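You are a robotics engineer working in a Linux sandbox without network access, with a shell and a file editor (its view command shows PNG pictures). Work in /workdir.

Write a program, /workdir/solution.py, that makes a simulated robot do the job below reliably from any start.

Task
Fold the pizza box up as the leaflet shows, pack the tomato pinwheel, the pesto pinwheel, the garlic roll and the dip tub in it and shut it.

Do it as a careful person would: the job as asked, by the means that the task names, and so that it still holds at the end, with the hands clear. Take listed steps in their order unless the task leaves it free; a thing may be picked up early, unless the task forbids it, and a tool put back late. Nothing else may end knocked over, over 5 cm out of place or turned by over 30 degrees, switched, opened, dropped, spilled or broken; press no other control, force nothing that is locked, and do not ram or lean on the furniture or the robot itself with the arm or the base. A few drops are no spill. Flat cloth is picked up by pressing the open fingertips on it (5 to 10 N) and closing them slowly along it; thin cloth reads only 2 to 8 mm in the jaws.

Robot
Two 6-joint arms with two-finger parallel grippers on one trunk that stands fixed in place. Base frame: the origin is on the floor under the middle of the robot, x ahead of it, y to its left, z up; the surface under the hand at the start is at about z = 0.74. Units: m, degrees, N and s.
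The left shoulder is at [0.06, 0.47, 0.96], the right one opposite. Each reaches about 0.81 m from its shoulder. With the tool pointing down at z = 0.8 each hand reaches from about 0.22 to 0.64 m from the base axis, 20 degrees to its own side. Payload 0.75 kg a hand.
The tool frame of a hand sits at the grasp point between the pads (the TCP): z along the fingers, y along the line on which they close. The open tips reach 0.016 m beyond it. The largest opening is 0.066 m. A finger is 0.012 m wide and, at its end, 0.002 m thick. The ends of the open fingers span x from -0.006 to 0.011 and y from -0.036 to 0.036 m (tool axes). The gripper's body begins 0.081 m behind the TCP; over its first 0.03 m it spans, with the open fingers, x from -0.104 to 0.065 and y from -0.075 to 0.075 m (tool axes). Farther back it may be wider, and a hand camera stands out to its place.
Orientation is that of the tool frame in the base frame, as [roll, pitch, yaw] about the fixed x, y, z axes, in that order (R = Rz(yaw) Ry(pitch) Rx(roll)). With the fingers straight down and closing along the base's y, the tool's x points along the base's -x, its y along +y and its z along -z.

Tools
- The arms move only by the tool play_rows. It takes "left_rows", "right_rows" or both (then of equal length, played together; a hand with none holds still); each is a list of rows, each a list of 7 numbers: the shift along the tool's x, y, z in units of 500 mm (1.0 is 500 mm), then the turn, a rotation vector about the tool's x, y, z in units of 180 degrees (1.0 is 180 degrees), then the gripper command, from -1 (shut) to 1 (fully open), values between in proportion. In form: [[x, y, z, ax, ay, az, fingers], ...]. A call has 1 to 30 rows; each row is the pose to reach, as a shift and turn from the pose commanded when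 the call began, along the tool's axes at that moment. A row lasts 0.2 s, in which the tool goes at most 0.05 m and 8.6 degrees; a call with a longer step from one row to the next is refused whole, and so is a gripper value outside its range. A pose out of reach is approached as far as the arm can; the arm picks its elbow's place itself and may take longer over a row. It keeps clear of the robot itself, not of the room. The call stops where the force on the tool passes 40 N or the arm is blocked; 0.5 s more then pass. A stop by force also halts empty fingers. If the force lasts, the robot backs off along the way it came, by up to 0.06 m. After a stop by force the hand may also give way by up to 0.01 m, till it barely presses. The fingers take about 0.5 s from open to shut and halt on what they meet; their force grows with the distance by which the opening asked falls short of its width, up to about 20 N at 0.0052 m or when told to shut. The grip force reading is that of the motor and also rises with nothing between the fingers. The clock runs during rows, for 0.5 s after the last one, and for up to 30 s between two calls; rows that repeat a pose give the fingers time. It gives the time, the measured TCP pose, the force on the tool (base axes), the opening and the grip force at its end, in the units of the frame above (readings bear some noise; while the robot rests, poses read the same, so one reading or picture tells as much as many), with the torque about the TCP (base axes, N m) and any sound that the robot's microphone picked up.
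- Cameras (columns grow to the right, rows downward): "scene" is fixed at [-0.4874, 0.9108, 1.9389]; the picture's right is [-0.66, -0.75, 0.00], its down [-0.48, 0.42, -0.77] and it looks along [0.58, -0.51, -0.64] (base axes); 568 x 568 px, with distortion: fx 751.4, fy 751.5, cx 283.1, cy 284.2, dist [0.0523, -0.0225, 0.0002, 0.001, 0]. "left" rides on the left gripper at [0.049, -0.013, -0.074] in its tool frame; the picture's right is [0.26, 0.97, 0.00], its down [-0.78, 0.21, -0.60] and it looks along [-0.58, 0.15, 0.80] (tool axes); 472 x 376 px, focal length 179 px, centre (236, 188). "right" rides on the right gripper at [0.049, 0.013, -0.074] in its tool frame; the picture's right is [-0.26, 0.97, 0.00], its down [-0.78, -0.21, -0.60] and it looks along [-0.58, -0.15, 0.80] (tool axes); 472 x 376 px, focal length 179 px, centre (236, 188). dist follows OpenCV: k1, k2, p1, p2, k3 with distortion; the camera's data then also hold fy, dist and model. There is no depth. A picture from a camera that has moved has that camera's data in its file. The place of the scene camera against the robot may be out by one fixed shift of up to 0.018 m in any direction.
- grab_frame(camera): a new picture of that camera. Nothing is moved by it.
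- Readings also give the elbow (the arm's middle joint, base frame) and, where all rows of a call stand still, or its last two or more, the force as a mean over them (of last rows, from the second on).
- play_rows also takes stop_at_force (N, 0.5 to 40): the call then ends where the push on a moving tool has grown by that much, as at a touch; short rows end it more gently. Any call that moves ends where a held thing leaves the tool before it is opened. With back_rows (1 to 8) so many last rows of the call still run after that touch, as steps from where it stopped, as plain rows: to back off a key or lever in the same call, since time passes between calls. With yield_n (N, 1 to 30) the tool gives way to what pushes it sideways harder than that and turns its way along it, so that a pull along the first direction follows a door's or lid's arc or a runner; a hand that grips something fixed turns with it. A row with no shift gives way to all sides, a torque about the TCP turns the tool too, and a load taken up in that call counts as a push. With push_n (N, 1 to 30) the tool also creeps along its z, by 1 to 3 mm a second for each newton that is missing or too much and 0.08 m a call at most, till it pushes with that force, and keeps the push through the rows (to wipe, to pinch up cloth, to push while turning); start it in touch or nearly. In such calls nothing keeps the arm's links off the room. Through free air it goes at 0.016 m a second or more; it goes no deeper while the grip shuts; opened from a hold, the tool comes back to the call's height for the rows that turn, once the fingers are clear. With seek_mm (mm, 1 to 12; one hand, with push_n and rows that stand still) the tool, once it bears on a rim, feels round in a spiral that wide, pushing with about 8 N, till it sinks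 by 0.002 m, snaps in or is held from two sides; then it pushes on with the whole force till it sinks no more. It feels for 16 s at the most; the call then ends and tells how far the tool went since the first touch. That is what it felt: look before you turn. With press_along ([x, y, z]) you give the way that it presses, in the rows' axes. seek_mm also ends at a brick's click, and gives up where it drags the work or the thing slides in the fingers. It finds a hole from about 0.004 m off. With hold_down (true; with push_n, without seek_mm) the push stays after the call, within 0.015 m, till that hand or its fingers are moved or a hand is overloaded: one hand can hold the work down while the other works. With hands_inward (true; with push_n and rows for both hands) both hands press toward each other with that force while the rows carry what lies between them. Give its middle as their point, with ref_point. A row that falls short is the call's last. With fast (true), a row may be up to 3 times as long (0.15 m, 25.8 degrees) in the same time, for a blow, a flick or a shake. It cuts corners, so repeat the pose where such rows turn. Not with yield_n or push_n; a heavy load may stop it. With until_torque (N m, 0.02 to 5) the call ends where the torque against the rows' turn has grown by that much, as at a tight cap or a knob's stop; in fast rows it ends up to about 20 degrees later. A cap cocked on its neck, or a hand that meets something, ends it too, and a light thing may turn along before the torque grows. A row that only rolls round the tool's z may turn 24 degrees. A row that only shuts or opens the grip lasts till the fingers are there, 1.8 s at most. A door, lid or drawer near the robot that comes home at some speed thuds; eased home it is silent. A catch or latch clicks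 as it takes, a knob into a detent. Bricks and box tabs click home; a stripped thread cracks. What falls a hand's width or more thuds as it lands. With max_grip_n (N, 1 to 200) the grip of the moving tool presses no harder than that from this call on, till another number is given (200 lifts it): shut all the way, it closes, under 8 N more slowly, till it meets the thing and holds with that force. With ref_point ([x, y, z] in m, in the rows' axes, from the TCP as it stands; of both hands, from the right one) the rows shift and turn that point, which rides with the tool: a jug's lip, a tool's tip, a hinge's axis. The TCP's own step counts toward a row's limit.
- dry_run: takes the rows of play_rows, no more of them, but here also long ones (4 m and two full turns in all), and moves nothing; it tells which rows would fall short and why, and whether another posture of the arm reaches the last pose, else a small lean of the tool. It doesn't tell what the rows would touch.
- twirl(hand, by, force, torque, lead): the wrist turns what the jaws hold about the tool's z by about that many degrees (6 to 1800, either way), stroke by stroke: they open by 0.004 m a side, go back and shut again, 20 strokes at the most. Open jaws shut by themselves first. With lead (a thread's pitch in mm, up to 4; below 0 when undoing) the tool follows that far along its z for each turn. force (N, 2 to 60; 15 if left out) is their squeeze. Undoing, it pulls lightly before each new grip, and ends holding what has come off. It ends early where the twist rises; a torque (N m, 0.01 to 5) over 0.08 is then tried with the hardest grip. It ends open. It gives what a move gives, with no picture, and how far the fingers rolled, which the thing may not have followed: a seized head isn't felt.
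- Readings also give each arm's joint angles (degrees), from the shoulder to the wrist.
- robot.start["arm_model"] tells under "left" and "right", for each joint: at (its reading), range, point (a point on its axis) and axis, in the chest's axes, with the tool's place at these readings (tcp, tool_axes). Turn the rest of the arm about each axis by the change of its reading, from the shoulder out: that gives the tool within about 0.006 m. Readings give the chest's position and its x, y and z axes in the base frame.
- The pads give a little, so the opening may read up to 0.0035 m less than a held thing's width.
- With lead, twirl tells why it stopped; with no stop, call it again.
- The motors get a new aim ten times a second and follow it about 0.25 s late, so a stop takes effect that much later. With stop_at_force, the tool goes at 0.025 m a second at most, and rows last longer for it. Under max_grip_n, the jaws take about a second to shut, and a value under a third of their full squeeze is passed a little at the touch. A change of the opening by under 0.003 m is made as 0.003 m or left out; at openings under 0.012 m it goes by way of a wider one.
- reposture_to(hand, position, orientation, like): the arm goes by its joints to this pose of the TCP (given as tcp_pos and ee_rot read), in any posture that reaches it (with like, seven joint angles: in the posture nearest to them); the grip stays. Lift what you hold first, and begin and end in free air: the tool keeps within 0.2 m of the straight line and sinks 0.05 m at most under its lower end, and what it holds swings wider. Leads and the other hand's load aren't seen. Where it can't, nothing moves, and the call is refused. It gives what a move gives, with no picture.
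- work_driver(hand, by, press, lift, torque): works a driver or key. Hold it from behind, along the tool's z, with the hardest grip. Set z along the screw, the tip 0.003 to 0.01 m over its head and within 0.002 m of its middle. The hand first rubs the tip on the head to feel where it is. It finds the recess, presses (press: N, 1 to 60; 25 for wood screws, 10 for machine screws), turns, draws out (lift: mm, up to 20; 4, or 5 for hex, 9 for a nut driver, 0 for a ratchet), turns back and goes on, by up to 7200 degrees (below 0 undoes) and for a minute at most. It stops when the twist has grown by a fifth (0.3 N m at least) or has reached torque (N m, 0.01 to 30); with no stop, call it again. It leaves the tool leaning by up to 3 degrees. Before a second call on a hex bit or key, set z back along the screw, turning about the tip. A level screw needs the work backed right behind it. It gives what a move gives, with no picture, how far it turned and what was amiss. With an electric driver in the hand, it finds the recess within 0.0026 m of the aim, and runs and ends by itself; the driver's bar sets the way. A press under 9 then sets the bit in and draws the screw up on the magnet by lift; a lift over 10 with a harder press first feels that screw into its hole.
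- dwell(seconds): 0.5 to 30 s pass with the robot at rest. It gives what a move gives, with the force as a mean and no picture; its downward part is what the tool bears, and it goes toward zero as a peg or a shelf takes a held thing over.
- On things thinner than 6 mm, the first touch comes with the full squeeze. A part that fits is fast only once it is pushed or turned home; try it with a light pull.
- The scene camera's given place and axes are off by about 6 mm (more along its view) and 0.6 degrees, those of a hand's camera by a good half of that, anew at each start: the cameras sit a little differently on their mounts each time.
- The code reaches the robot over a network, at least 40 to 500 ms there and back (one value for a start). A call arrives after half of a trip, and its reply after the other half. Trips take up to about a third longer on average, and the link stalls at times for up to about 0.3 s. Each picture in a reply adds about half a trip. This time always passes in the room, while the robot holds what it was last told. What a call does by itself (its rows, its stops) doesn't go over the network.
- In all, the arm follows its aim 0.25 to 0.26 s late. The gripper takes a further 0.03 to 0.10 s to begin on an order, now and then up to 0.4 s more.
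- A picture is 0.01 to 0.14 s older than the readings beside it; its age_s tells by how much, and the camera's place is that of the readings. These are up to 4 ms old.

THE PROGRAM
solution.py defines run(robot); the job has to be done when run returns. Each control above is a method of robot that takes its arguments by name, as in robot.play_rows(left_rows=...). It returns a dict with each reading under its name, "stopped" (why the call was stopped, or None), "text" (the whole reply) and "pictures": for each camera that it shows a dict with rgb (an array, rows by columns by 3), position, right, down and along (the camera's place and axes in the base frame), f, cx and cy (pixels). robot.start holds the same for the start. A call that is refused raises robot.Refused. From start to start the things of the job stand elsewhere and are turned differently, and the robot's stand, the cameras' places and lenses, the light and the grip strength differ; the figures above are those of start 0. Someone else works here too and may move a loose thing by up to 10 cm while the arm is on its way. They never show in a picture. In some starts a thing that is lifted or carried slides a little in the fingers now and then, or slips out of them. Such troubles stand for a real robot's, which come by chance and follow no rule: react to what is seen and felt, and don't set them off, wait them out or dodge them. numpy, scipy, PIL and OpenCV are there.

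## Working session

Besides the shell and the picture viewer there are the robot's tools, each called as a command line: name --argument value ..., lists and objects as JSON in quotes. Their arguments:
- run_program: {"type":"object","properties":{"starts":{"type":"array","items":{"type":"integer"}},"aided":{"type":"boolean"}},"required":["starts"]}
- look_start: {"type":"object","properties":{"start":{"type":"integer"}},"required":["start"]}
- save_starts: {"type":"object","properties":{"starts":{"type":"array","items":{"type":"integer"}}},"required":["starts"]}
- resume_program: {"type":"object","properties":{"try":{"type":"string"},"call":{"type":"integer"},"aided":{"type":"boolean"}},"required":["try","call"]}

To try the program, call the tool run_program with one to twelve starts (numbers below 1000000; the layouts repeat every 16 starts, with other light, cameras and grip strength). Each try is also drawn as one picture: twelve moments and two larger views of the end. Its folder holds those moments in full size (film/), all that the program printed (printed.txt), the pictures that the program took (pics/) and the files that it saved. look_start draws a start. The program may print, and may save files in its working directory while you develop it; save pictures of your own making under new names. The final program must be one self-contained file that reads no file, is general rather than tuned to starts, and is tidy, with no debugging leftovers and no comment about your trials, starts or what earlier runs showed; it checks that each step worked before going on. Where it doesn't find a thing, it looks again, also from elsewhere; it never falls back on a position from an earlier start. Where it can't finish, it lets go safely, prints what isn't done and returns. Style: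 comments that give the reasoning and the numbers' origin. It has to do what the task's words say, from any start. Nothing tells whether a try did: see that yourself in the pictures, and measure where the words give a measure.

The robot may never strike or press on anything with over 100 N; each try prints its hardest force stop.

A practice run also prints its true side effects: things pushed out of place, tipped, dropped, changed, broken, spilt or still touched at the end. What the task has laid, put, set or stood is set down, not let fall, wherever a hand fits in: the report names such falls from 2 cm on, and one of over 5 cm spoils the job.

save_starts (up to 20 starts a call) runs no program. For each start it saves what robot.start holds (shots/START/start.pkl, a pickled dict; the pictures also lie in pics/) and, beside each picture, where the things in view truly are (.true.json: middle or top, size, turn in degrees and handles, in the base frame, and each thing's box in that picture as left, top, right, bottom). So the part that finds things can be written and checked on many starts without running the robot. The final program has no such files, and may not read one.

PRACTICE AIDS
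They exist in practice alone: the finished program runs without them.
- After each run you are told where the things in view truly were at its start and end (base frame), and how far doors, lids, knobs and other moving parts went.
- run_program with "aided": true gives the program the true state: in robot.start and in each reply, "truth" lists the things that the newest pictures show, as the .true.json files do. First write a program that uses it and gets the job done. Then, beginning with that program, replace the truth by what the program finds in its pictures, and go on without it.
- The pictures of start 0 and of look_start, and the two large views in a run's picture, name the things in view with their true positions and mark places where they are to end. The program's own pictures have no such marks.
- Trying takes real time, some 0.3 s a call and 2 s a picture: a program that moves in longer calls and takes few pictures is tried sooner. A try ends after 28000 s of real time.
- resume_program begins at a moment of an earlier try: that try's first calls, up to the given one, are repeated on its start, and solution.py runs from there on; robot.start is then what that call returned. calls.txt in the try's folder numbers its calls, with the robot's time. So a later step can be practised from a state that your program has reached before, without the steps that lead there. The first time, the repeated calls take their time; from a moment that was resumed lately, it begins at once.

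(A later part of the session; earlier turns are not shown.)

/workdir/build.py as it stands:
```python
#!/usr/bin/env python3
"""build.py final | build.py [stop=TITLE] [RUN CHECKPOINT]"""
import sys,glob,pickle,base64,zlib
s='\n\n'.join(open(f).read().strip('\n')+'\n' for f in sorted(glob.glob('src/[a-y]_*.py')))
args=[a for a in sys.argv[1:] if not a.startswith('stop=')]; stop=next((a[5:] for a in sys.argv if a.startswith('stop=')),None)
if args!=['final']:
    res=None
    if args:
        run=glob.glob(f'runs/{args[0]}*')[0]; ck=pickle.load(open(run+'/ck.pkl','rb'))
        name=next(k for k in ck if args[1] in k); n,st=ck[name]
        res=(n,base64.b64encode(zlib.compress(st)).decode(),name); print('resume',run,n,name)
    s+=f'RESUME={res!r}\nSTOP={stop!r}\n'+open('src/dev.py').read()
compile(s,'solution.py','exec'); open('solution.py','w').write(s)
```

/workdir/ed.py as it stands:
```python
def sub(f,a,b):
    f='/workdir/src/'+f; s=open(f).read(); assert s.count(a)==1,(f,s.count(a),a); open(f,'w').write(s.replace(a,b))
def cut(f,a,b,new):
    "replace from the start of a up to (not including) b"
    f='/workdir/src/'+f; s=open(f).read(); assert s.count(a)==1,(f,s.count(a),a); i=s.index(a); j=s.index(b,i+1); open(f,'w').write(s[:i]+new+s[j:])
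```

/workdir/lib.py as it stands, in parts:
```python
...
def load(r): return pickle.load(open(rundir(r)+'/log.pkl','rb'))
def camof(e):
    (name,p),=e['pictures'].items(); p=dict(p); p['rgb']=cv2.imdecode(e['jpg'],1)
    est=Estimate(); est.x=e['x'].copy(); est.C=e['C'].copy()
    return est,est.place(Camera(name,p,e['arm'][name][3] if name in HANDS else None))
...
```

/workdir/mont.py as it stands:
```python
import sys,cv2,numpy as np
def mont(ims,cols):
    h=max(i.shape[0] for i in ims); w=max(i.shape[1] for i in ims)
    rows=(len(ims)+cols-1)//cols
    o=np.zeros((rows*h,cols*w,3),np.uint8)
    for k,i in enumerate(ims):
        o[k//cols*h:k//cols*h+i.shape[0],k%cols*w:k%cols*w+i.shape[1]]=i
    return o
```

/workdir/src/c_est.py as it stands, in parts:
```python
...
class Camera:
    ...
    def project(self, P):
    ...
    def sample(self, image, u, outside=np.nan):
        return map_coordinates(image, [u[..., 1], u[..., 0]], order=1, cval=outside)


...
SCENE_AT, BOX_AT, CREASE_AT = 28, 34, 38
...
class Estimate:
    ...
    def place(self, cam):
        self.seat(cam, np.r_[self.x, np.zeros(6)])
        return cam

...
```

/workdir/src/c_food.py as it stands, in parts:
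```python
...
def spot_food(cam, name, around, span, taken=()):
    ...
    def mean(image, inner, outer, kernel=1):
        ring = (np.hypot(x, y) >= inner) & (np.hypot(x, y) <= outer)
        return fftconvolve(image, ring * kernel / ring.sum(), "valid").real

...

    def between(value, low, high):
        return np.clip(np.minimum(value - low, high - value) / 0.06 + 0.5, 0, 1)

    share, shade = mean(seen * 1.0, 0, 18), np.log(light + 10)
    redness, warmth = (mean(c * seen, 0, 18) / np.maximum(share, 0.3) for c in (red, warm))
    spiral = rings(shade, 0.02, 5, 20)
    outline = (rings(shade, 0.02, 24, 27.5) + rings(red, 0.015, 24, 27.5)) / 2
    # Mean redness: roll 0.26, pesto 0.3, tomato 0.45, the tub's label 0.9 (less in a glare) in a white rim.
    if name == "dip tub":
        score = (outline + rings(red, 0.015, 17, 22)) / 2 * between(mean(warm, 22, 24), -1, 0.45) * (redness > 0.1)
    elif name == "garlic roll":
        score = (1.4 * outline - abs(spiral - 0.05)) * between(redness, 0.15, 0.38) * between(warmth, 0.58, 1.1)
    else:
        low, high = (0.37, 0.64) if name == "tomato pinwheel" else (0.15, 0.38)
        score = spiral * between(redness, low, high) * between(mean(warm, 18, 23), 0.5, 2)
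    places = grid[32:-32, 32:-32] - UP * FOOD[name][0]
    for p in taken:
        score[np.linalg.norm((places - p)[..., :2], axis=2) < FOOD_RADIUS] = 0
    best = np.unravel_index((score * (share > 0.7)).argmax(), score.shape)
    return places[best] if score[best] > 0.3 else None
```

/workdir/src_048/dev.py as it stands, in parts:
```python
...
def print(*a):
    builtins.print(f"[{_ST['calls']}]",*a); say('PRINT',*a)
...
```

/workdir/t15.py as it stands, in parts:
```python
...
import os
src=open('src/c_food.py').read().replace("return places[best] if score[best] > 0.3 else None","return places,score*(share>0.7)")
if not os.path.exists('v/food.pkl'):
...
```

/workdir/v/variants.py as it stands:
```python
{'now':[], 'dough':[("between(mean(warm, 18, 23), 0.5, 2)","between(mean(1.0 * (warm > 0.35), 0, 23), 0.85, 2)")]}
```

```bash
cd /workdir && python3 - <<'E'
from ed import *
sub('c_food.py',"between(mean(warm, 18, 23), 0.5, 2)","between(mean(1.0 * (warm > 0.35), 0, 23), 0.85, 2)")
sub('c_food.py',"""    best = np.unravel_index((score * (share > 0.7)).argmax(), score.shape)
    return places[best] if score[best] > 0.3 else None""","""    score *= share > 0.7
    best = np.unravel_index(score.argmax(), score.shape)
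    # A food in plain view scores 0.5 to 0.9, its look-alikes up to 0.36.
    return places[best] if score[best] > 0.38 else None""")
sub('c_food.py',"""    # Mean redness: roll 0.26, pesto 0.3, tomato 0.45, the tub's label 0.9 (less in a glare) in a white rim.
""","""    # Mean redness: roll 0.26, pesto 0.3, tomato 0.45, the tub's label 0.9 (less in a glare) in a white rim.
    # Dough is warm in colour all over.
""")
E
python3 build.py
```

```text
(no output)
```

run_program --starts '[58,59,60,61,62,63,65,70]' --aided true

```text
start 58: the program ran to its end; ended at 914 s after 398 calls; force stops 0; side effects: none; picture: runs/066_start58/film.png
truly, at the start (base frame, m): pizza box middle [0.412, -0.052, 0.741], turned -162.0 degrees; tomato pinwheel middle [0.396, 0.335, 0.764], turned -83.0 degrees; pizza box inside top [0.412, -0.053, 0.743], turned -162.0 degrees; pesto pinwheel middle [0.476, 0.371, 0.764], turned 47.0 degrees; garlic roll middle [0.507, 0.289, 0.767], turned -113.0 degrees; dip tub middle [0.585, 0.325, 0.767], turned -113.0 degrees; pizza box right front ear middle [0.276, 0.023, 0.741], turned to -0.0 degrees (shut 90.0, open 0.0); pizza box right side middle [0.31, -0.084, 0.741], turned to 0.0 degrees (shut 90.0, open 0.0); pizza box front wall middle [0.378, 0.055, 0.741], turned to -0.0 degrees (shut 90.0, open 0.0); pizza box wall top middle [0.369, 0.082, 0.741], turned to -0.0 degrees (shut 90.0, open 0.0); pizza box inner wall middle [0.361, 0.108, 0.741], turned to 0.0 degrees (shut 90.0, open 0.0); pizza box right back ear middle [0.344, -0.19, 0.741], turned to 0.0 degrees (shut 90.0, open 0.0); pizza box left front ear middle [0.479, 0.088, 0.741], turned to -0.0 degrees (shut 90.0, open 0.0); pizza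 box back wall middle [0.446, -0.158, 0.741], turned to -0.0 degrees (shut 90.0, open 0.0); pizza box left side middle [0.513, -0.019, 0.741], turned to 0.0 degrees (shut 90.0, open 0.0); serving board middle [0.49, 0.33, 0.746], turned -113.0 degrees
truly, at the end (base frame, m): pizza box middle [0.397, -0.023, 0.741], turned -175.0 degrees; pizza box inside top [0.397, -0.025, 0.743], turned -175.0 degrees; serving board middle [0.49, 0.33, 0.746], turned -113.0 degrees; pizza box right back ear middle [0.35, -0.11, 0.767], turned to 91.2 degrees (shut 90.0, open 0.0); pizza box back wall middle [0.404, -0.111, 0.767], turned to 87.7 degrees (shut 90.0, open 0.0); pizza box wall top middle [0.39, 0.06, 0.792], turned to 90.0 degrees (shut 90.0, open 0.0); pizza box front wall middle [0.39, 0.063, 0.767], turned to 89.4 degrees (shut 90.0, open 0.0); pizza box lid flap middle [0.391, 0.052, 0.768], turned to 86.5 degrees (shut 90.0, open 0.0); pizza box lid middle [0.397, -0.03, 0.79], turned to 93.2 degrees (shut 90.0, open 0.0); pizza box right lid wing middle [0.323, -0.034, 0.771], turned to 97.7 degrees (shut 90.0, open 0.0); pizza box right side middle [0.315, -0.03, 0.767], turned to 89.5 degrees (shut 90.0, open 0.0)
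truly, parts that move: pizza box right front ear turns from 90 (shut) to 0 (open) degrees: -0 at the start, -18.6 to 156.2 on the way, 89.6 at the end; pizza box right side turns from 90 (shut) to 0 (open) degrees: 0 at the start, -5.2 to 143.2 on the way, 89.5 at the end; pizza box front wall turns from 90 (shut) to 0 (open) degrees: -0 at the start, -0 to 91.2 on the way, 89.4 at the end; pizza box wall top turns from 90 (shut) to 0 (open) degrees: -0 at the start, -0 to 97.9 on the way, 90 at the end; pizza box inner wall turns from 90 (shut) to 0 (open) degrees: 0 at the start, 0 to 108.5 on the way, 89.2 at the end; pizza box right back ear turns from 90 (shut) to 0 (open) degrees: 0 at the start, -18.6 to 172 on the way, 91.2 at the end; pizza box left front ear turns from 90 (shut) to 0 (open) degrees: -0 at the start, -9.1 to 144 on the way, 89.6 at the end; pizza box back wall turns from 90 (shut) to 0 (open) degrees: -0 at the start, -2.1 to 90.6 on the way, 87.7 at the end
[398] The box is folded, packed and shut.

start 59: the program ran to its end; ended at 926 s after 401 calls; force stops 0; side effects: none; picture: runs/066_start59/film.png
truly, at the start (base frame, m): pizza box middle [0.499, -0.012, 0.741], turned 167.0 degrees; tomato pinwheel middle [0.391, 0.284, 0.764], turned -73.0 degrees; pizza box inside top [0.498, -0.014, 0.743], turned 167.0 degrees; pesto pinwheel middle [0.464, 0.333, 0.764], turned 57.0 degrees; garlic roll middle [0.508, 0.257, 0.767], turned -103.0 degrees; dip tub middle [0.579, 0.307, 0.767], turned -103.0 degrees; serving board middle [0.484, 0.296, 0.746], turned -103.0 degrees; pizza box right side middle [0.395, 0.011, 0.741], turned to 0.0 degrees (shut 90.0, open 0.0); pizza box right back ear middle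 [0.371, -0.098, 0.741], turned to 0.0 degrees (shut 90.0, open 0.0); pizza box right front ear middle [0.419, 0.121, 0.741], turned to -0.0 degrees (shut 90.0, open 0.0); pizza box right lid wing middle [0.356, -0.207, 0.741], turned to 0.0 degrees (shut 90.0, open 0.0); pizza box back wall middle [0.474, -0.121, 0.741], turned to -0.0 degrees (shut 90.0, open 0.0); pizza box inner wall middle [0.535, 0.152, 0.741], turned to 0.0 degrees (shut 90.0, open 0.0); pizza box front wall middle [0.523, 0.097, 0.741], turned to -0.0 degrees (shut 90.0, open 0.0); pizza box lid middle [0.451, -0.225, 0.741], turned to 0.0 degrees (shut 90.0, open 0.0); pizza box wall top middle [0.529, 0.125, 0.741], turned to -0.0 degrees (shut 90.0, open 0.0)
truly, at the end (base frame, m): pizza box middle [0.393, -0.016, 0.741], turned -175.0 degrees; pizza box inside top [0.393, -0.018, 0.743], turned -175.0 degrees; serving board middle [0.483, 0.295, 0.746], turned -103.0 degrees; pizza box right back ear middle [0.347, -0.103, 0.767], turned to 91.8 degrees (shut 90.0, open 0.0); pizza box back wall middle [0.401, -0.103, 0.767], turned to 87.7 degrees (shut 90.0, open 0.0); pizza box wall top middle [0.385, 0.067, 0.792], turned to 89.8 degrees (shut 90.0, open 0.0); pizza box front wall middle [0.385, 0.07, 0.767], turned to 89.4 degrees (shut 90.0, open 0.0); pizza box inner wall middle [0.385, 0.063, 0.767], turned to 89.4 degrees (shut 90.0, open 0.0); pizza box lid flap middle [0.386, 0.059, 0.772], turned to 87.7 degrees (shut 90.0, open 0.0); pizza box lid middle [0.393, -0.023, 0.792], turned to 92.0 degrees (shut 90.0, open 0.0); pizza box right lid wing middle [0.319, -0.027, 0.773], turned to 97.9 degrees (shut 90.0, open 0.0); pizza box right side middle [0.312, -0.024, 0.767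], turned to 89.6 degrees (shut 90.0, open 0.0)
truly, parts that move: pizza box right side turns from 90 (shut) to 0 (open) degrees: 0 at the start, -5 to 143.4 on the way, 89.6 at the end; pizza box right back ear turns from 90 (shut) to 0 (open) degrees: 0 at the start, -18.5 to 172 on the way, 91.8 at the end; pizza box right front ear turns from 90 (shut) to 0 (open) degrees: -0 at the start, -18.6 to 156.1 on the way, 89.6 at the end; pizza box right lid wing turns from 90 (shut) to 0 (open) degrees: 0 at the start, 0 to 172 on the way, 97.9 at the end; pizza box back wall turns from 90 (shut) to 0 (open) degrees: -0 at the start, -0.9 to 90.6 on the way, 87.7 at the end; pizza box inner wall turns from 90 (shut) to 0 (open) degrees: 0 at the start, 0 to 110.2 on the way, 89.4 at the end; pizza box front wall turns from 90 (shut) to 0 (open) degrees: -0 at the start, -0 to 90.9 on the way, 89.4 at the end; pizza box lid turns from 90 (shut) to 0 (open) degrees: 0 at the start, -1.9 to 92 on the way, 92 at the end
[401] The box is folded, packed and shut.

start 60: the program ran to its end; ended at 867 s after 399 calls; force stops 0; side effects: none; picture: runs/066_start60/film.png
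truly, at the start (base frame, m): pizza box middle [0.436, -0.01, 0.741], turned 170.0 degrees; tomato pinwheel middle [0.328, 0.251, 0.764], turned -59.0 degrees; pizza box inside top [0.436, -0.012, 0.743], turned 170.0 degrees; pesto pinwheel middle [0.387, 0.316, 0.764], turned 71.0 degrees; garlic roll middle [0.448, 0.253, 0.767], turned -89.0 degrees; dip tub middle [0.505, 0.317, 0.767], turned -89.0 degrees; pizza box right side middle [0.331, 0.009, 0.741], turned to 0.0 degrees (shut 90.0, open 0.0); pizza box right back ear middle [0.312, -0.101, 0.741], turned to 0.0 degrees (shut 90.0, open 0.0); pizza box right front ear middle [0.351, 0.119, 0.741], turned to -0.0 degrees (shut 90.0, open 0.0); pizza box back wall middle [0.416, -0.12, 0.741], turned to -0.0 degrees (shut 90.0, open 0.0); pizza box front wall middle [0.456, 0.1, 0.741], turned to -0.0 degrees (shut 90.0, open 0.0); pizza box right lid wing middle [0.302, -0.211, 0.741], turned to 0.0 degrees (shut 90.0, open 0.0); pizza box wall top middle [0.461, 0.128, 0.741], turned to -0.0 degrees (shut 90.0, open 0.0); pizza box inner wall middle [0.465, 0.155, 0.741], turned to 0.0 degrees (shut 90.0, open 0.0); serving board middle [0.415, 0.284, 0.746], turned -89.0 degrees; pizza box lid middle [0.398, -0.225, 0.741], turned to 0.0 degrees (shut 90.0, open 0.0)
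truly, at the end (base frame, m): pizza box middle [0.391, -0.026, 0.741], turned -174.0 degrees; pizza box inside top [0.391, -0.028, 0.743], turned -174.0 degrees; serving board middle [0.415, 0.284, 0.746], turned -89.0 degrees; pizza box right back ear middle [0.346, -0.113, 0.767], turned to 91.3 degrees (shut 90.0, open 0.0); pizza box back wall middle [0.4, -0.113, 0.767], turned to 87.7 degrees (shut 90.0, open 0.0); pizza box wall top middle [0.383, 0.057, 0.792], turned to 90.4 degrees (shut 90.0, open 0.0); pizza box front wall middle [0.383, 0.061, 0.767], turned to 89.4 degrees (shut 90.0, open 0.0); pizza box lid flap middle [0.384, 0.049, 0.769], turned to 86.8 degrees (shut 90.0, open 0.0); pizza box lid middle [0.392, -0.033, 0.791], turned to 92.9 degrees (shut 90.0, open 0.0); pizza box right lid wing middle [0.317, -0.037, 0.771], turned to 97.1 degrees (shut 90.0, open 0.0); pizza box right side middle [0.31, -0.034, 0.767], turned to 89.4 degrees (shut 90.0, open 0.0)
truly, parts that move: pizza box right side turns from 90 (shut) to 0 (open) degrees: 0 at the start, -5.1 to 145.3 on the way, 89.4 at the end; pizza box right back ear turns from 90 (shut) to 0 (open) degrees: 0 at the start, -24.1 to 172 on the way, 91.3 at the end; pizza box right front ear turns from 90 (shut) to 0 (open) degrees: -0 at the start, -24.2 to 155.9 on the way, 89.6 at the end; pizza box back wall turns from 90 (shut) to 0 (open) degrees: -0 at the start, -0.8 to 90.6 on the way, 87.7 at the end; pizza box front wall turns from 90 (shut) to 0 (open) degrees: -0 at the start, -0 to 90.9 on the way, 89.4 at the end; pizza box right lid wing turns from 90 (shut) to 0 (open) degrees: 0 at the start, 0 to 172 on the way, 97.1 at the end; pizza box wall top turns from 90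 (shut) to 0 (open) degrees: -0 at the start, -0 to 97.9 on the way, 90.4 at the end; pizza box inner wall turns from 90 (shut) to 0 (open) degrees: 0 at the start, 0 to 109.5 on the way, 88.8 at the end
[399] The box is folded, packed and shut.

start 61: the program ran to its end; ended at 888 s after 392 calls; force stops 0; side effects: none; picture: runs/066_start61/film.png
truly, at the start (base frame, m): pizza box middle [0.416, -0.017, 0.741], turned -172.0 degrees; tomato pinwheel middle [0.354, 0.251, 0.764], turned -53.0 degrees; pizza box inside top [0.416, -0.019, 0.743], turned -172.0 degrees; pesto pinwheel middle [0.406, 0.321, 0.764], turned 77.0 degrees; garlic roll middle [0.473, 0.264, 0.767], turned -83.0 degrees; dip tub middle [0.523, 0.335, 0.767], turned -83.0 degrees; serving board middle [0.437, 0.293, 0.746], turned -83.0 degrees; pizza box right side middle [0.31, -0.032, 0.741], turned to 0.0 degrees (shut 90.0, open 0.0); pizza box right back ear middle [0.327, -0.142, 0.741], turned to 0.0 degrees (shut 90.0, open 0.0); pizza box right front ear middle [0.294, 0.079, 0.741], turned to -0.0 degrees (shut 90.0, open 0.0); pizza box inner wall middle [0.391, 0.149, 0.741], turned to 0.0 degrees (shut 90.0, open 0.0); pizza box back wall middle [0.432, -0.127, 0.741], turned to -0.0 degrees (shut 90.0, open 0.0); pizza box front wall middle [0.399, 0.094, 0.741], turned to -0.0 degrees (shut 90.0, open 0.0); pizza box wall top middle [0.395, 0.122, 0.741], turned to -0.0 degrees (shut 90.0, open 0.0); pizza box right lid wing middle [0.353, -0.25, 0.741], turned to 0.0 degrees (shut 90.0, open 0.0); pizza box left side middle [0.521, -0.001, 0.741], turned to 0.0 degrees (shut 90.0, open 0.0)
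truly, at the end (base frame, m): pizza box middle [0.391, -0.017, 0.741], turned -176.0 degrees; pizza box inside top [0.391, -0.019, 0.743], turned -176.0 degrees; serving board middle [0.437, 0.293, 0.746], turned -83.0 degrees; pizza box right back ear middle [0.344, -0.104, 0.767], turned to 91.4 degrees (shut 90.0, open 0.0); pizza box back wall middle [0.398, -0.104, 0.767], turned to 87.6 degrees (shut 90.0, open 0.0); pizza box wall top middle [0.384, 0.066, 0.791], turned to 90.9 degrees (shut 90.0, open 0.0); pizza box front wall middle [0.384, 0.069, 0.767], turned to 89.4 degrees (shut 90.0, open 0.0); pizza box lid flap middle [0.385, 0.058, 0.772], turned to 87.6 degrees (shut 90.0, open 0.0); pizza box lid middle [0.391, -0.024, 0.792], turned to 92.1 degrees (shut 90.0, open 0.0); pizza box right lid wing middle [0.317, -0.026, 0.773], turned to 97.8 degrees (shut 90.0, open 0.0); pizza box right side middle [0.309, -0.023, 0.767], turned to 89.6 degrees (shut 90.0, open 0.0)
truly, parts that move: pizza box right side turns from 90 (shut) to 0 (open) degrees: 0 at the start, -2.8 to 142.2 on the way, 89.6 at the end; pizza box right back ear turns from 90 (shut) to 0 (open) degrees: 0 at the start, -15.6 to 172 on the way, 91.4 at the end; pizza box right front ear turns from 90 (shut) to 0 (open) degrees: -0 at the start, -15.6 to 149.8 on the way, 89.6 at the end; pizza box inner wall turns from 90 (shut) to 0 (open) degrees: 0 at the start, 0 to 106.9 on the way, 88.3 at the end; pizza box back wall turns from 90 (shut) to 0 (open) degrees: -0 at the start, -1 to 90.6 on the way, 87.6 at the end; pizza box front wall turns from 90 (shut) to 0 (open) degrees: -0 at the start, -0 to 91.1 on the way, 89.4 at the end; pizza box wall top turns from 90 (shut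) to 0 (open) degrees: -0 at the start, -0 to 97.8 on the way, 90.9 at the end; pizza box right lid wing turns from 90 (shut) to 0 (open) degrees: 0 at the start, 0 to 172 on the way, 97.8 at the end
[392] The box is folded, packed and shut.

start 62: the program ran to its end; ended at 810 s after 403 calls; force stops 0; side effects: none; picture: runs/066_start62/film.png
truly, at the start (base frame, m): pizza box middle [0.425, -0.042, 0.741], turned -159.0 degrees; tomato pinwheel middle [0.379, 0.229, 0.764], turned -60.0 degrees; pizza box inside top [0.426, -0.044, 0.743], turned -159.0 degrees; pesto pinwheel middle [0.439, 0.294, 0.764], turned 70.0 degrees; garlic roll middle [0.499, 0.23, 0.767], turned -90.0 degrees; dip tub middle [0.557, 0.295, 0.767], turned -90.0 degrees; pizza box right side middle [0.325, -0.08, 0.741], turned to -0.0 degrees (shut 90.0, open 0.0); pizza box right front ear middle [0.286, 0.025, 0.741], turned to -0.0 degrees (shut 90.0, open 0.0); pizza box front wall middle [0.385, 0.062, 0.741], turned to -0.0 degrees (shut 90.0, open 0.0); pizza box wall top middle [0.375, 0.089, 0.741], turned to -0.0 degrees (shut 90.0, open 0.0); pizza box right back ear middle [0.364, -0.184, 0.741], turned to 0.0 degrees (shut 90.0, open 0.0); pizza box inner wall middle [0.366, 0.115, 0.741], turned to 0.0 degrees (shut 90.0, open 0.0); pizza box back wall middle [0.464, -0.147, 0.741], turned to -0.0 degrees (shut 90.0, open 0.0); pizza box left side middle [0.525, -0.005, 0.741], turned to 0.0 degrees (shut 90.0, open 0.0); pizza box left front ear middle [0.485, 0.101, 0.741], turned to -0.0 degrees (shut 90.0, open 0.0); pizza box left back ear middle [0.564, -0.109, 0.741], turned to 0.0 degrees (shut 90.0, open 0.0)
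truly, at the end (base frame, m): pizza box middle [0.398, -0.026, 0.741], turned -175.0 degrees; pizza box inside top [0.398, -0.027, 0.743], turned -175.0 degrees; serving board middle [0.467, 0.262, 0.746], turned -90.0 degrees; pizza box right back ear middle [0.351, -0.112, 0.767], turned to 92.0 degrees (shut 90.0, open 0.0); pizza box back wall middle [0.405, -0.113, 0.767], turned to 87.7 degrees (shut 90.0, open 0.0); pizza box wall top middle [0.391, 0.058, 0.792], turned to 88.8 degrees (shut 90.0, open 0.0); pizza box front wall middle [0.39, 0.061, 0.767], turned to 89.4 degrees (shut 90.0, open 0.0); pizza box lid flap middle [0.391, 0.05, 0.773], turned to 88.1 degrees (shut 90.0, open 0.0); pizza box lid middle [0.398, -0.032, 0.793], turned to 91.5 degrees (shut 90.0, open 0.0); pizza box right lid wing middle [0.324, -0.035, 0.773], turned to 96.5 degrees (shut 90.0, open 0.0); pizza box right side middle [0.316, -0.033, 0.767], turned to 89.5 degrees (shut 90.0, open 0.0)
truly, parts that move: pizza box right side turns from 90 (shut) to 0 (open) degrees: -0 at the start, -4.9 to 143.9 on the way, 89.5 at the end; pizza box right front ear turns from 90 (shut) to 0 (open) degrees: -0 at the start, -20.9 to 155.5 on the way, 89.6 at the end; pizza box front wall turns from 90 (shut) to 0 (open) degrees: -0 at the start, -0 to 90.9 on the way, 89.4 at the end; pizza box wall top turns from 90 (shut) to 0 (open) degrees: -0 at the start, -0 to 98 on the way, 88.8 at the end; pizza box right back ear turns from 90 (shut) to 0 (open) degrees: 0 at the start, -20.9 to 172 on the way, 92 at the end; pizza box inner wall turns from 90 (shut) to 0 (open) degrees: 0 at the start, 0 to 111.7 on the way, 90.3 at the end; pizza box back wall turns from 90 (shut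) to 0 (open) degrees: -0 at the start, -1.9 to 90.6 on the way, 87.7 at the end; pizza box left side turns from 90 (shut) to 0 (open) degrees: 0 at the start, 0 to 140.9 on the way, 89.4 at the end
[403] The box is folded, packed and shut.

start 63: the program ran to its end; ended at 947 s after 405 calls; force stops 0; side effects: none; picture: runs/066_start63/film.png
truly, at the start (base frame, m): pizza box middle [0.462, -0.059, 0.741], turned 172.0 degrees; tomato pinwheel middle [0.397, 0.281, 0.764], turned -74.0 degrees; pizza box inside top [0.461, -0.06, 0.743], turned 172.0 degrees; pesto pinwheel middle [0.471, 0.328, 0.764], turned 56.0 degrees; garlic roll middle [0.513, 0.251, 0.767], turned -104.0 degrees; dip tub middle [0.585, 0.299, 0.767], turned -104.0 degrees; pizza box right side middle [0.356, -0.044, 0.741], turned to 0.0 degrees (shut 90.0, open 0.0); serving board middle [0.49, 0.29, 0.746], turned -104.0 degrees; pizza box right front ear middle [0.371, 0.067, 0.741], turned to -0.0 degrees (shut 90.0, open 0.0); pizza box front wall middle [0.476, 0.052, 0.741], turned to -0.0 degrees (shut 90.0, open 0.0); pizza box right back ear middle [0.341, -0.155, 0.741], turned to 0.0 degrees (shut 90.0, open 0.0); pizza box wall top middle [0.48, 0.08, 0.741], turned to -0.0 degrees (shut 90.0, open 0.0); pizza box inner wall middle [0.484, 0.108, 0.741], turned to 0.0 degrees (shut 90.0, open 0.0); pizza box back wall middle [0.447, -0.169, 0.741], turned to -0.0 degrees (shut 90.0, open 0.0); pizza box left side middle [0.567, -0.073, 0.741], turned to 0.0 degrees (shut 90.0, open 0.0); pizza box left front ear middle [0.582, 0.039, 0.741], turned to -0.0 degrees (shut 90.0, open 0.0)
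truly, at the end (base frame, m): pizza box middle [0.401, -0.028, 0.741], turned -176.0 degrees; pizza box inside top [0.402, -0.03, 0.743], turned -176.0 degrees; serving board middle [0.49, 0.29, 0.746], turned -104.0 degrees; pizza box right back ear middle [0.353, -0.114, 0.767], turned to 91.6 degrees (shut 90.0, open 0.0); pizza box back wall middle [0.407, -0.116, 0.767], turned to 87.6 degrees (shut 90.0, open 0.0); pizza box wall top middle [0.396, 0.055, 0.792], turned to 89.1 degrees (shut 90.0, open 0.0); pizza box front wall middle [0.396, 0.059, 0.767], turned to 89.4 degrees (shut 90.0, open 0.0); pizza box lid flap middle [0.397, 0.047, 0.773], turned to 88.1 degrees (shut 90.0, open 0.0); pizza box lid middle [0.402, -0.035, 0.793], turned to 91.5 degrees (shut 90.0, open 0.0); pizza box right lid wing middle [0.328, -0.036, 0.773], turned to 98.0 degrees (shut 90.0, open 0.0); pizza box right side middle [0.32, -0.033, 0.767], turned to 89.5 degrees (shut 90.0, open 0.0)
truly, parts that move: pizza box right side turns from 90 (shut) to 0 (open) degrees: 0 at the start, -6.4 to 143.3 on the way, 89.5 at the end; pizza box right front ear turns from 90 (shut) to 0 (open) degrees: -0 at the start, -18.2 to 156.5 on the way, 89.6 at the end; pizza box front wall turns from 90 (shut) to 0 (open) degrees: -0 at the start, -0 to 90.9 on the way, 89.4 at the end; pizza box right back ear turns from 90 (shut) to 0 (open) degrees: 0 at the start, -18.2 to 172 on the way, 91.6 at the end; pizza box wall top turns from 90 (shut) to 0 (open) degrees: -0 at the start, -0 to 98.1 on the way, 89.1 at the end; pizza box inner wall turns from 90 (shut) to 0 (open) degrees: 0 at the start, 0 to 109.2 on the way, 90.1 at the end; pizza box back wall turns from 90 (shut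) to 0 (open) degrees: -0 at the start, -1.6 to 90.6 on the way, 87.6 at the end; pizza box left side turns from 90 (shut) to 0 (open) degrees: 0 at the start, 0 to 140.7 on the way, 89.5 at the end
[405] The box is folded, packed and shut.

start 65: the program ran to its end; ended at 997 s after 399 calls; force stops 0; side effects: none; picture: runs/066_start65/film.png
truly, at the start (base frame, m): pizza box middle [0.445, -0.038, 0.741], turned 170.0 degrees; tomato pinwheel middle [0.37, 0.253, 0.764], turned -40.0 degrees; pizza box inside top [0.445, -0.04, 0.743], turned 170.0 degrees; pesto pinwheel middle [0.404, 0.334, 0.764], turned 90.0 degrees; garlic roll middle [0.483, 0.295, 0.767], turned -70.0 degrees; dip tub middle [0.515, 0.375, 0.767], turned -70.0 degrees; pizza box right side middle [0.341, -0.019, 0.741], turned to 0.0 degrees (shut 90.0, open 0.0); pizza box right front ear middle [0.361, 0.092, 0.741], turned to -0.0 degrees (shut 90.0, open 0.0); pizza box right back ear middle [0.321, -0.128, 0.741], turned to 0.0 degrees (shut 90.0, open 0.0); serving board middle [0.442, 0.314, 0.746], turned -70.0 degrees; pizza box front wall middle [0.466, 0.072, 0.741], turned to -0.0 degrees (shut 90.0, open 0.0); pizza box back wall middle [0.425, -0.148, 0.741], turned to -0.0 degrees (shut 90.0, open 0.0); pizza box wall top middle [0.471, 0.1, 0.741], turned to -0.0 degrees (shut 90.0, open 0.0); pizza box inner wall middle [0.476, 0.127, 0.741], turned to 0.0 degrees (shut 90.0, open 0.0); pizza box right lid wing middle [0.31, -0.239, 0.741], turned to 0.0 degrees (shut 90.0, open 0.0); pizza box left side middle [0.55, -0.058, 0.741], turned to 0.0 degrees (shut 90.0, open 0.0)
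truly, at the end (base frame, m): pizza box middle [0.397, -0.024, 0.741], turned -176.0 degrees; pizza box inside top [0.397, -0.026, 0.743], turned -176.0 degrees; serving board middle [0.442, 0.314, 0.746], turned -70.0 degrees; pizza box right back ear middle [0.349, -0.109, 0.767], turned to 92.6 degrees (shut 90.0, open 0.0); pizza box back wall middle [0.403, -0.112, 0.767], turned to 87.8 degrees (shut 90.0, open 0.0); pizza box wall top middle [0.392, 0.059, 0.792], turned to 88.5 degrees (shut 90.0, open 0.0); pizza box front wall middle [0.392, 0.062, 0.767], turned to 89.4 degrees (shut 90.0, open 0.0); pizza box inner wall middle [0.392, 0.055, 0.767], turned to 90.7 degrees (shut 90.0, open 0.0); pizza box lid flap middle [0.393, 0.051, 0.772], turned to 87.9 degrees (shut 90.0, open 0.0); pizza box lid middle [0.398, -0.031, 0.792], turned to 91.7 degrees (shut 90.0, open 0.0); pizza box right lid wing middle [0.324, -0.032, 0.773], turned to 98.9 degrees (shut 90.0, open 0.0); pizza box right side middle [0.316, -0.029, 0.767], turned to 89.5 degrees (shut 90.0, open 0.0)
truly, parts that move: pizza box right side turns from 90 (shut) to 0 (open) degrees: 0 at the start, -4.7 to 142.4 on the way, 89.5 at the end; pizza box right front ear turns from 90 (shut) to 0 (open) degrees: -0 at the start, -16.3 to 156.1 on the way, 89.6 at the end; pizza box right back ear turns from 90 (shut) to 0 (open) degrees: 0 at the start, -16.2 to 172 on the way, 92.6 at the end; pizza box front wall turns from 90 (shut) to 0 (open) degrees: -0 at the start, -0 to 90.8 on the way, 89.4 at the end; pizza box back wall turns from 90 (shut) to 0 (open) degrees: -0 at the start, -0.9 to 90.7 on the way, 87.8 at the end; pizza box wall top turns from 90 (shut) to 0 (open) degrees: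 -0 at the start, -0 to 98.2 on the way, 88.5 at the end; pizza box inner wall turns from 90 (shut) to 0 (open) degrees: 0 at the start, 0 to 111.2 on the way, 90.7 at the end; pizza box right lid wing turns from 90 (shut) to 0 (open) degrees: 0 at the start, 0 to 172 on the way, 98.9 at the end
[399] The box is folded, packed and shut.

start 70: the program ran to its end; ended at 813 s after 401 calls; force stops 0; side effects: none; picture: runs/066_start70/film.png
truly, at the start (base frame, m): pizza box middle [0.475, -0.066, 0.741], turned -164.0 degrees; tomato pinwheel middle [0.419, 0.239, 0.764], turned -63.0 degrees; pizza box inside top [0.476, -0.068, 0.743], turned -164.0 degrees; pesto pinwheel middle [0.482, 0.299, 0.764], turned 67.0 degrees; garlic roll middle [0.539, 0.232, 0.767], turned -93.0 degrees; dip tub middle [0.6, 0.293, 0.767], turned -93.0 degrees; pizza box right side middle [0.373, -0.096, 0.741], turned to 0.0 degrees (shut 90.0, open 0.0); pizza box right front ear middle [0.341, 0.012, 0.741], turned to -0.0 degrees (shut 90.0, open 0.0); pizza box front wall middle [0.444, 0.041, 0.741], turned to -0.0 degrees (shut 90.0, open 0.0); pizza box right back ear middle [0.404, -0.203, 0.741], turned to 0.0 degrees (shut 90.0, open 0.0); pizza box wall top middle [0.436, 0.069, 0.741], turned to -0.0 degrees (shut 90.0, open 0.0); pizza box inner wall middle [0.428, 0.095, 0.741], turned to 0.0 degrees (shut 90.0, open 0.0); serving board middle [0.508, 0.266, 0.746], turned -93.0 degrees; pizza box back wall middle [0.506, -0.173, 0.741], turned to -0.0 degrees (shut 90.0, open 0.0); pizza box left side middle [0.578, -0.036, 0.741], turned to 0.0 degrees (shut 90.0, open 0.0); pizza box left front ear middle [0.546, 0.072, 0.741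], turned to -0.0 degrees (shut 90.0, open 0.0)
truly, at the end (base frame, m): pizza box middle [0.391, -0.033, 0.741], turned -177.0 degrees; pizza box inside top [0.391, -0.035, 0.743], turned -177.0 degrees; serving board middle [0.508, 0.266, 0.746], turned -93.0 degrees; pizza box right back ear middle [0.342, -0.12, 0.767], turned to 89.7 degrees (shut 90.0, open 0.0); pizza box back wall middle [0.396, -0.121, 0.767], turned to 87.6 degrees (shut 90.0, open 0.0); pizza box wall top middle [0.386, 0.05, 0.792], turned to 88.9 degrees (shut 90.0, open 0.0); pizza box front wall middle [0.386, 0.054, 0.767], turned to 89.4 degrees (shut 90.0, open 0.0); pizza box lid middle [0.391, -0.04, 0.79], turned to 93.2 degrees (shut 90.0, open 0.0); pizza box inner wall middle [0.386, 0.046, 0.767], turned to 90.3 degrees (shut 90.0, open 0.0); pizza box right lid wing middle [0.316, -0.042, 0.771], turned to 96.5 degrees (shut 90.0, open 0.0); pizza box right side middle [0.309, -0.038, 0.767], turned to 89.4 degrees (shut 90.0, open 0.0)
truly, parts that move: pizza box right side turns from 90 (shut) to 0 (open) degrees: 0 at the start, -1.7 to 143.7 on the way, 89.4 at the end; pizza box right front ear turns from 90 (shut) to 0 (open) degrees: -0 at the start, -19.6 to 155.9 on the way, 89.6 at the end; pizza box front wall turns from 90 (shut) to 0 (open) degrees: -0 at the start, -0 to 90.8 on the way, 89.4 at the end; pizza box right back ear turns from 90 (shut) to 0 (open) degrees: 0 at the start, -19.6 to 172 on the way, 89.7 at the end; pizza box wall top turns from 90 (shut) to 0 (open) degrees: -0 at the start, -0 to 97.9 on the way, 88.9 at the end; pizza box inner wall turns from 90 (shut) to 0 (open) degrees: 0 at the start, 0 to 110.6 on the way, 90.3 at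 the end; pizza box back wall turns from 90 (shut) to 0 (open) degrees: -0 at the start, -0.7 to 90.6 on the way, 87.6 at the end; pizza box left side turns from 90 (shut) to 0 (open) degrees: 0 at the start, 0 to 139.4 on the way, 89.4 at the end
[401] The box is folded, packed and shut.
```

```bash
cd /workdir && ls v | head -50; python3 - <<'E'
import cv2,glob
print(glob.glob('runs/066_start58/film/*'))
E
```

```text
003_start12.png
003_start13.png
a.png
b.png
food.pkl
l.png
m.png
o1
o2
pv.png
t8.pkl
variants.py
['runs/066_start58/film/04_293s.png', 'runs/066_start58/film/09_830s.png', 'runs/066_start58/film/08_661s.png', 'runs/066_start58/film/03_211s.png', 'runs/066_start58/film/01_83s.png', 'runs/066_start58/film/06_509s.png', 'runs/066_start58/film/00_0s.png', 'runs/066_start58/film/05_430s.png', 'runs/066_start58/film/07_603s.png', 'runs/066_start58/film/11_914s.png', 'runs/066_start58/film/10_872s.png', 'runs/066_start58/film/02_130s.png']
```

```bash
cd /workdir && python3 - <<'E'
from lib import *
# rectify the leaflet from the scene picture
im=cv2.imread('runs/066_start58/film/11_914s.png'); print(im.shape)
h,w=im.shape[:2]
cv2.imwrite('v/a.png',cv2.resize(im[int(h*0.08):int(h*0.42),int(w*0.22):int(w*0.78)],None,fx=3,fy=3,interpolation=cv2.INTER_CUBIC))
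E
```

```text
(400, 640, 3)
```

View /workdir/v/a.png

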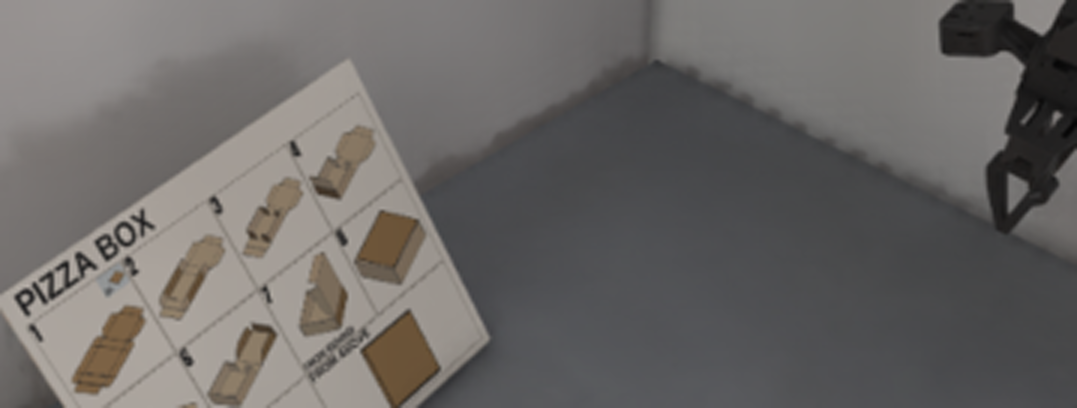

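View /workdir/v/l.png

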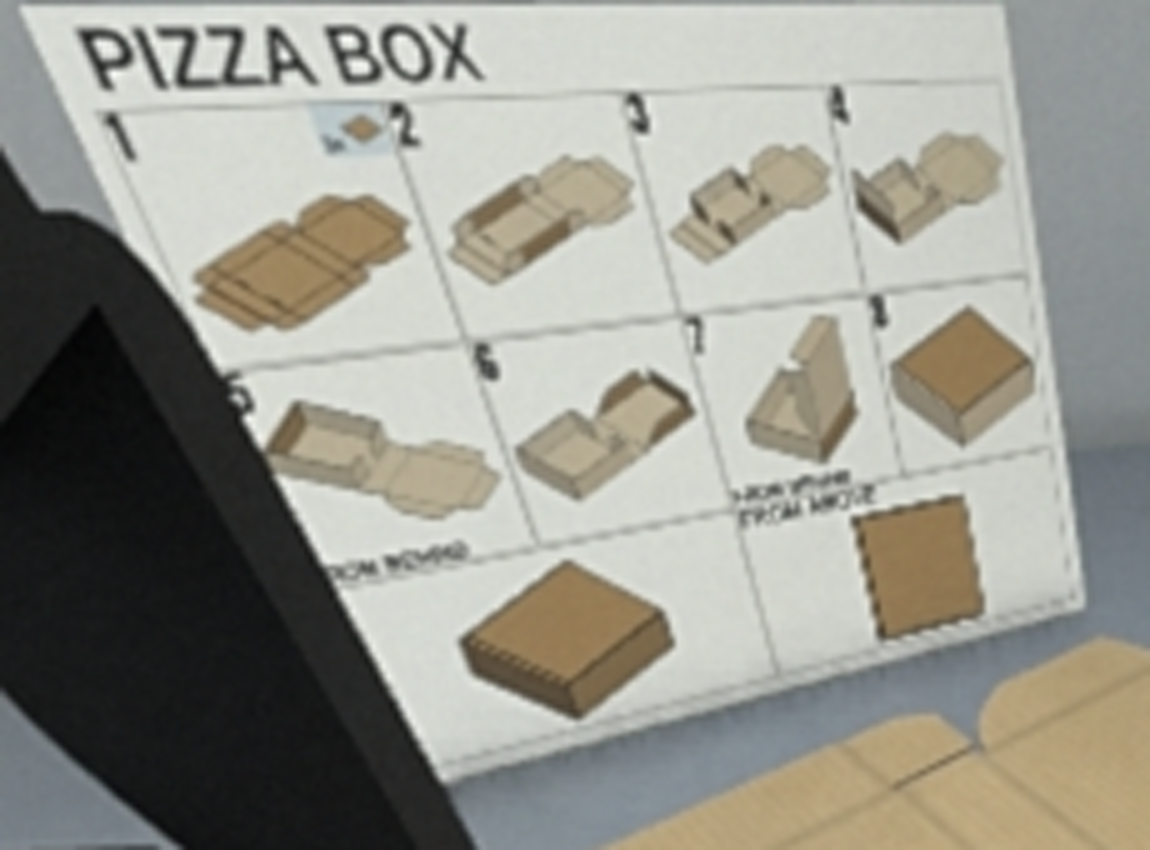

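```bash
cd /workdir && cat > t16.py <<'E'
"table edge from the calibration pictures"
from lib import *
for d in [d for r in sys.argv[1:] for d in sorted(glob.glob(f'runs/{r}*'))]:
    L=pickle.load(open(d+'/log.pkl','rb')); ck=pickle.load(open(d+'/ck.pkl','rb')); n,st=ck['finding the blank']; x=pickle.loads(st)['est']['x']
    o=[]
    for e in [e for e in L if 'jpg' in e and e['call']<=n][-1:]:
        est,cam=camof(e); est.x=x; est.place(cam)
        for y in (450,350,250,150):
            xs=np.arange(230,320,0.5); P=np.stack(np.meshgrid(xs,y+np.arange(-20,21,2.),740.,indexing='ij'),-1)[:,:,0]
            u=cam.project(P); w=cam.sample(cam.warm,u).mean(1); l=np.log(cam.sample(cam.light,u).mean(1))
            g=abs(w[4:]-w[:-4])+abs(l[4:]-l[:-4]); o.append(xs[2:-2][np.nanargmax(g)])
    print(d[5:],int(d.split('start')[1])%16,o,round(x[BOX_AT+2],1))
E
OMP_NUM_THREADS=1 python3 t16.py 062 063 066
```

```text
062_start48 0 [np.float64(231.5), np.float64(232.0), np.float64(271.0), np.float64(234.0)] 740.1
062_start49 1 [np.float64(255.5), np.float64(254.5), np.float64(257.5), np.float64(258.5)] 739.9
063_start50 2 [np.float64(279.5), np.float64(278.5), np.float64(278.5), np.float64(277.0)] 739.9
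063_start51 3 [np.float64(259.5), np.float64(260.0), np.float64(268.0), np.float64(259.5)] 740.0
063_start52 4 [np.float64(268.5), np.float64(269.5), np.float64(270.0), np.float64(270.5)] 739.8
063_start53 5 [np.float64(312.0), np.float64(269.5), np.float64(270.0), np.float64(262.0)] 740.0
063_start54 6 [np.float64(267.5), np.float64(268.0), np.float64(268.5), np.float64(268.5)] 739.7
063_start55 7 [np.float64(269.0), np.float64(298.5), np.float64(271.5), np.float64(242.0)] 739.9
063_start56 8 [np.float64(272.0), np.float64(271.0), np.float64(274.0), np.float64(318.5)] 739.9
063_start57 9 [np.float64(257.5), np.float64(276.5), np.float64(244.0), np.float64(244.5)] 740.0
066_start58 10 [np.float64(297.5), np.float64(234.0), np.float64(231.0), np.float64(258.0)] 739.8
066_start59 11 [np.float64(274.0), np.float64(273.0), np.float64(273.0), np.float64(271.5)] 740.0Traceback (most recent call last):
  File "/workdir/t16.py", line 11, in <module>
    g=abs(w[4:]-w[:-4])+abs(l[4:]-l[:-4]); o.append(xs[2:-2][np.nanargmax(g)])
                                                             ~~~~~~~~~~~~^^^
    raise ValueError("All-NaN slice encountered")
ValueError: All-NaN slice encountered
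```

```bash
cd /workdir && cat > t16.py <<'E'
"table edge from the calibration pictures"
from lib import *
for d in [d for r in sys.argv[1:] for d in sorted(glob.glob(f'runs/{r}*'))]:
    L=pickle.load(open(d+'/log.pkl','rb')); ck=pickle.load(open(d+'/ck.pkl','rb')); n,st=ck['finding the blank']; x=pickle.loads(st)['est']['x']
    xs=np.arange(230,320,0.5); ys=np.arange(-400,401,4.); G=np.zeros((len(xs)-4,len(ys)))
    P=np.stack(np.meshgrid(xs,ys,740.,indexing='ij'),-1)[:,:,0]
    for e in [e for e in L if 'jpg' in e and e['call']<=n and 'scene' not in e['pictures']]:
        est,cam=camof(e); est.x=x; est.place(cam)
        u=cam.project(P); ok=((P-cam.p)@cam.R[:,2]>25); w=cam.sample(cam.warm,u); l=np.log(cam.sample(cam.light,u)); w[~ok]=np.nan
        G+=np.nan_to_num(np.minimum(abs(w[4:]-w[:-4])+abs(l[4:]-l[:-4]),0.3))
    print(d[5:],int(d.split('start')[1])%16,[float(xs[2:-2][G[:,a:b].sum(1).argmax()]) for a,b in ((0,70),(70,130),(130,201),(0,201))])
E
OMP_NUM_THREADS=1 python3 t16.py 062 063 066
```

```text
062_start48 0 [270.5, 271.5, 270.5, 270.5]
062_start49 1 [271.0, 269.5, 268.0, 269.5]
063_start50 2 [275.0, 276.0, 277.5, 276.5]
063_start51 3 [299.0, 269.0, 269.5, 269.5]
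063_start52 4 [274.0, 272.5, 271.0, 272.5]
063_start53 5 [274.5, 272.0, 270.5, 272.0]
063_start54 6 [269.5, 269.5, 269.5, 269.5]
063_start55 7 [272.5, 272.5, 273.0, 272.5]
063_start56 8 [272.0, 274.5, 276.5, 275.0]
063_start57 9 [286.5, 275.0, 275.0, 275.0]
066_start58 10 [267.0, 268.0, 269.0, 268.5]
066_start59 11 [275.5, 275.5, 276.5, 275.5]
066_start60 12 [273.0, 273.0, 273.5, 273.0]
066_start61 13 [272.5, 272.5, 273.5, 272.5]
066_start62 14 [268.5, 268.5, 267.5, 268.0]
066_start63 15 [266.0, 264.0, 262.0, 264.0]
066_start65 1 [271.5, 269.0, 267.5, 269.0]
066_start70 6 [270.5, 271.0, 270.0, 270.5]
```

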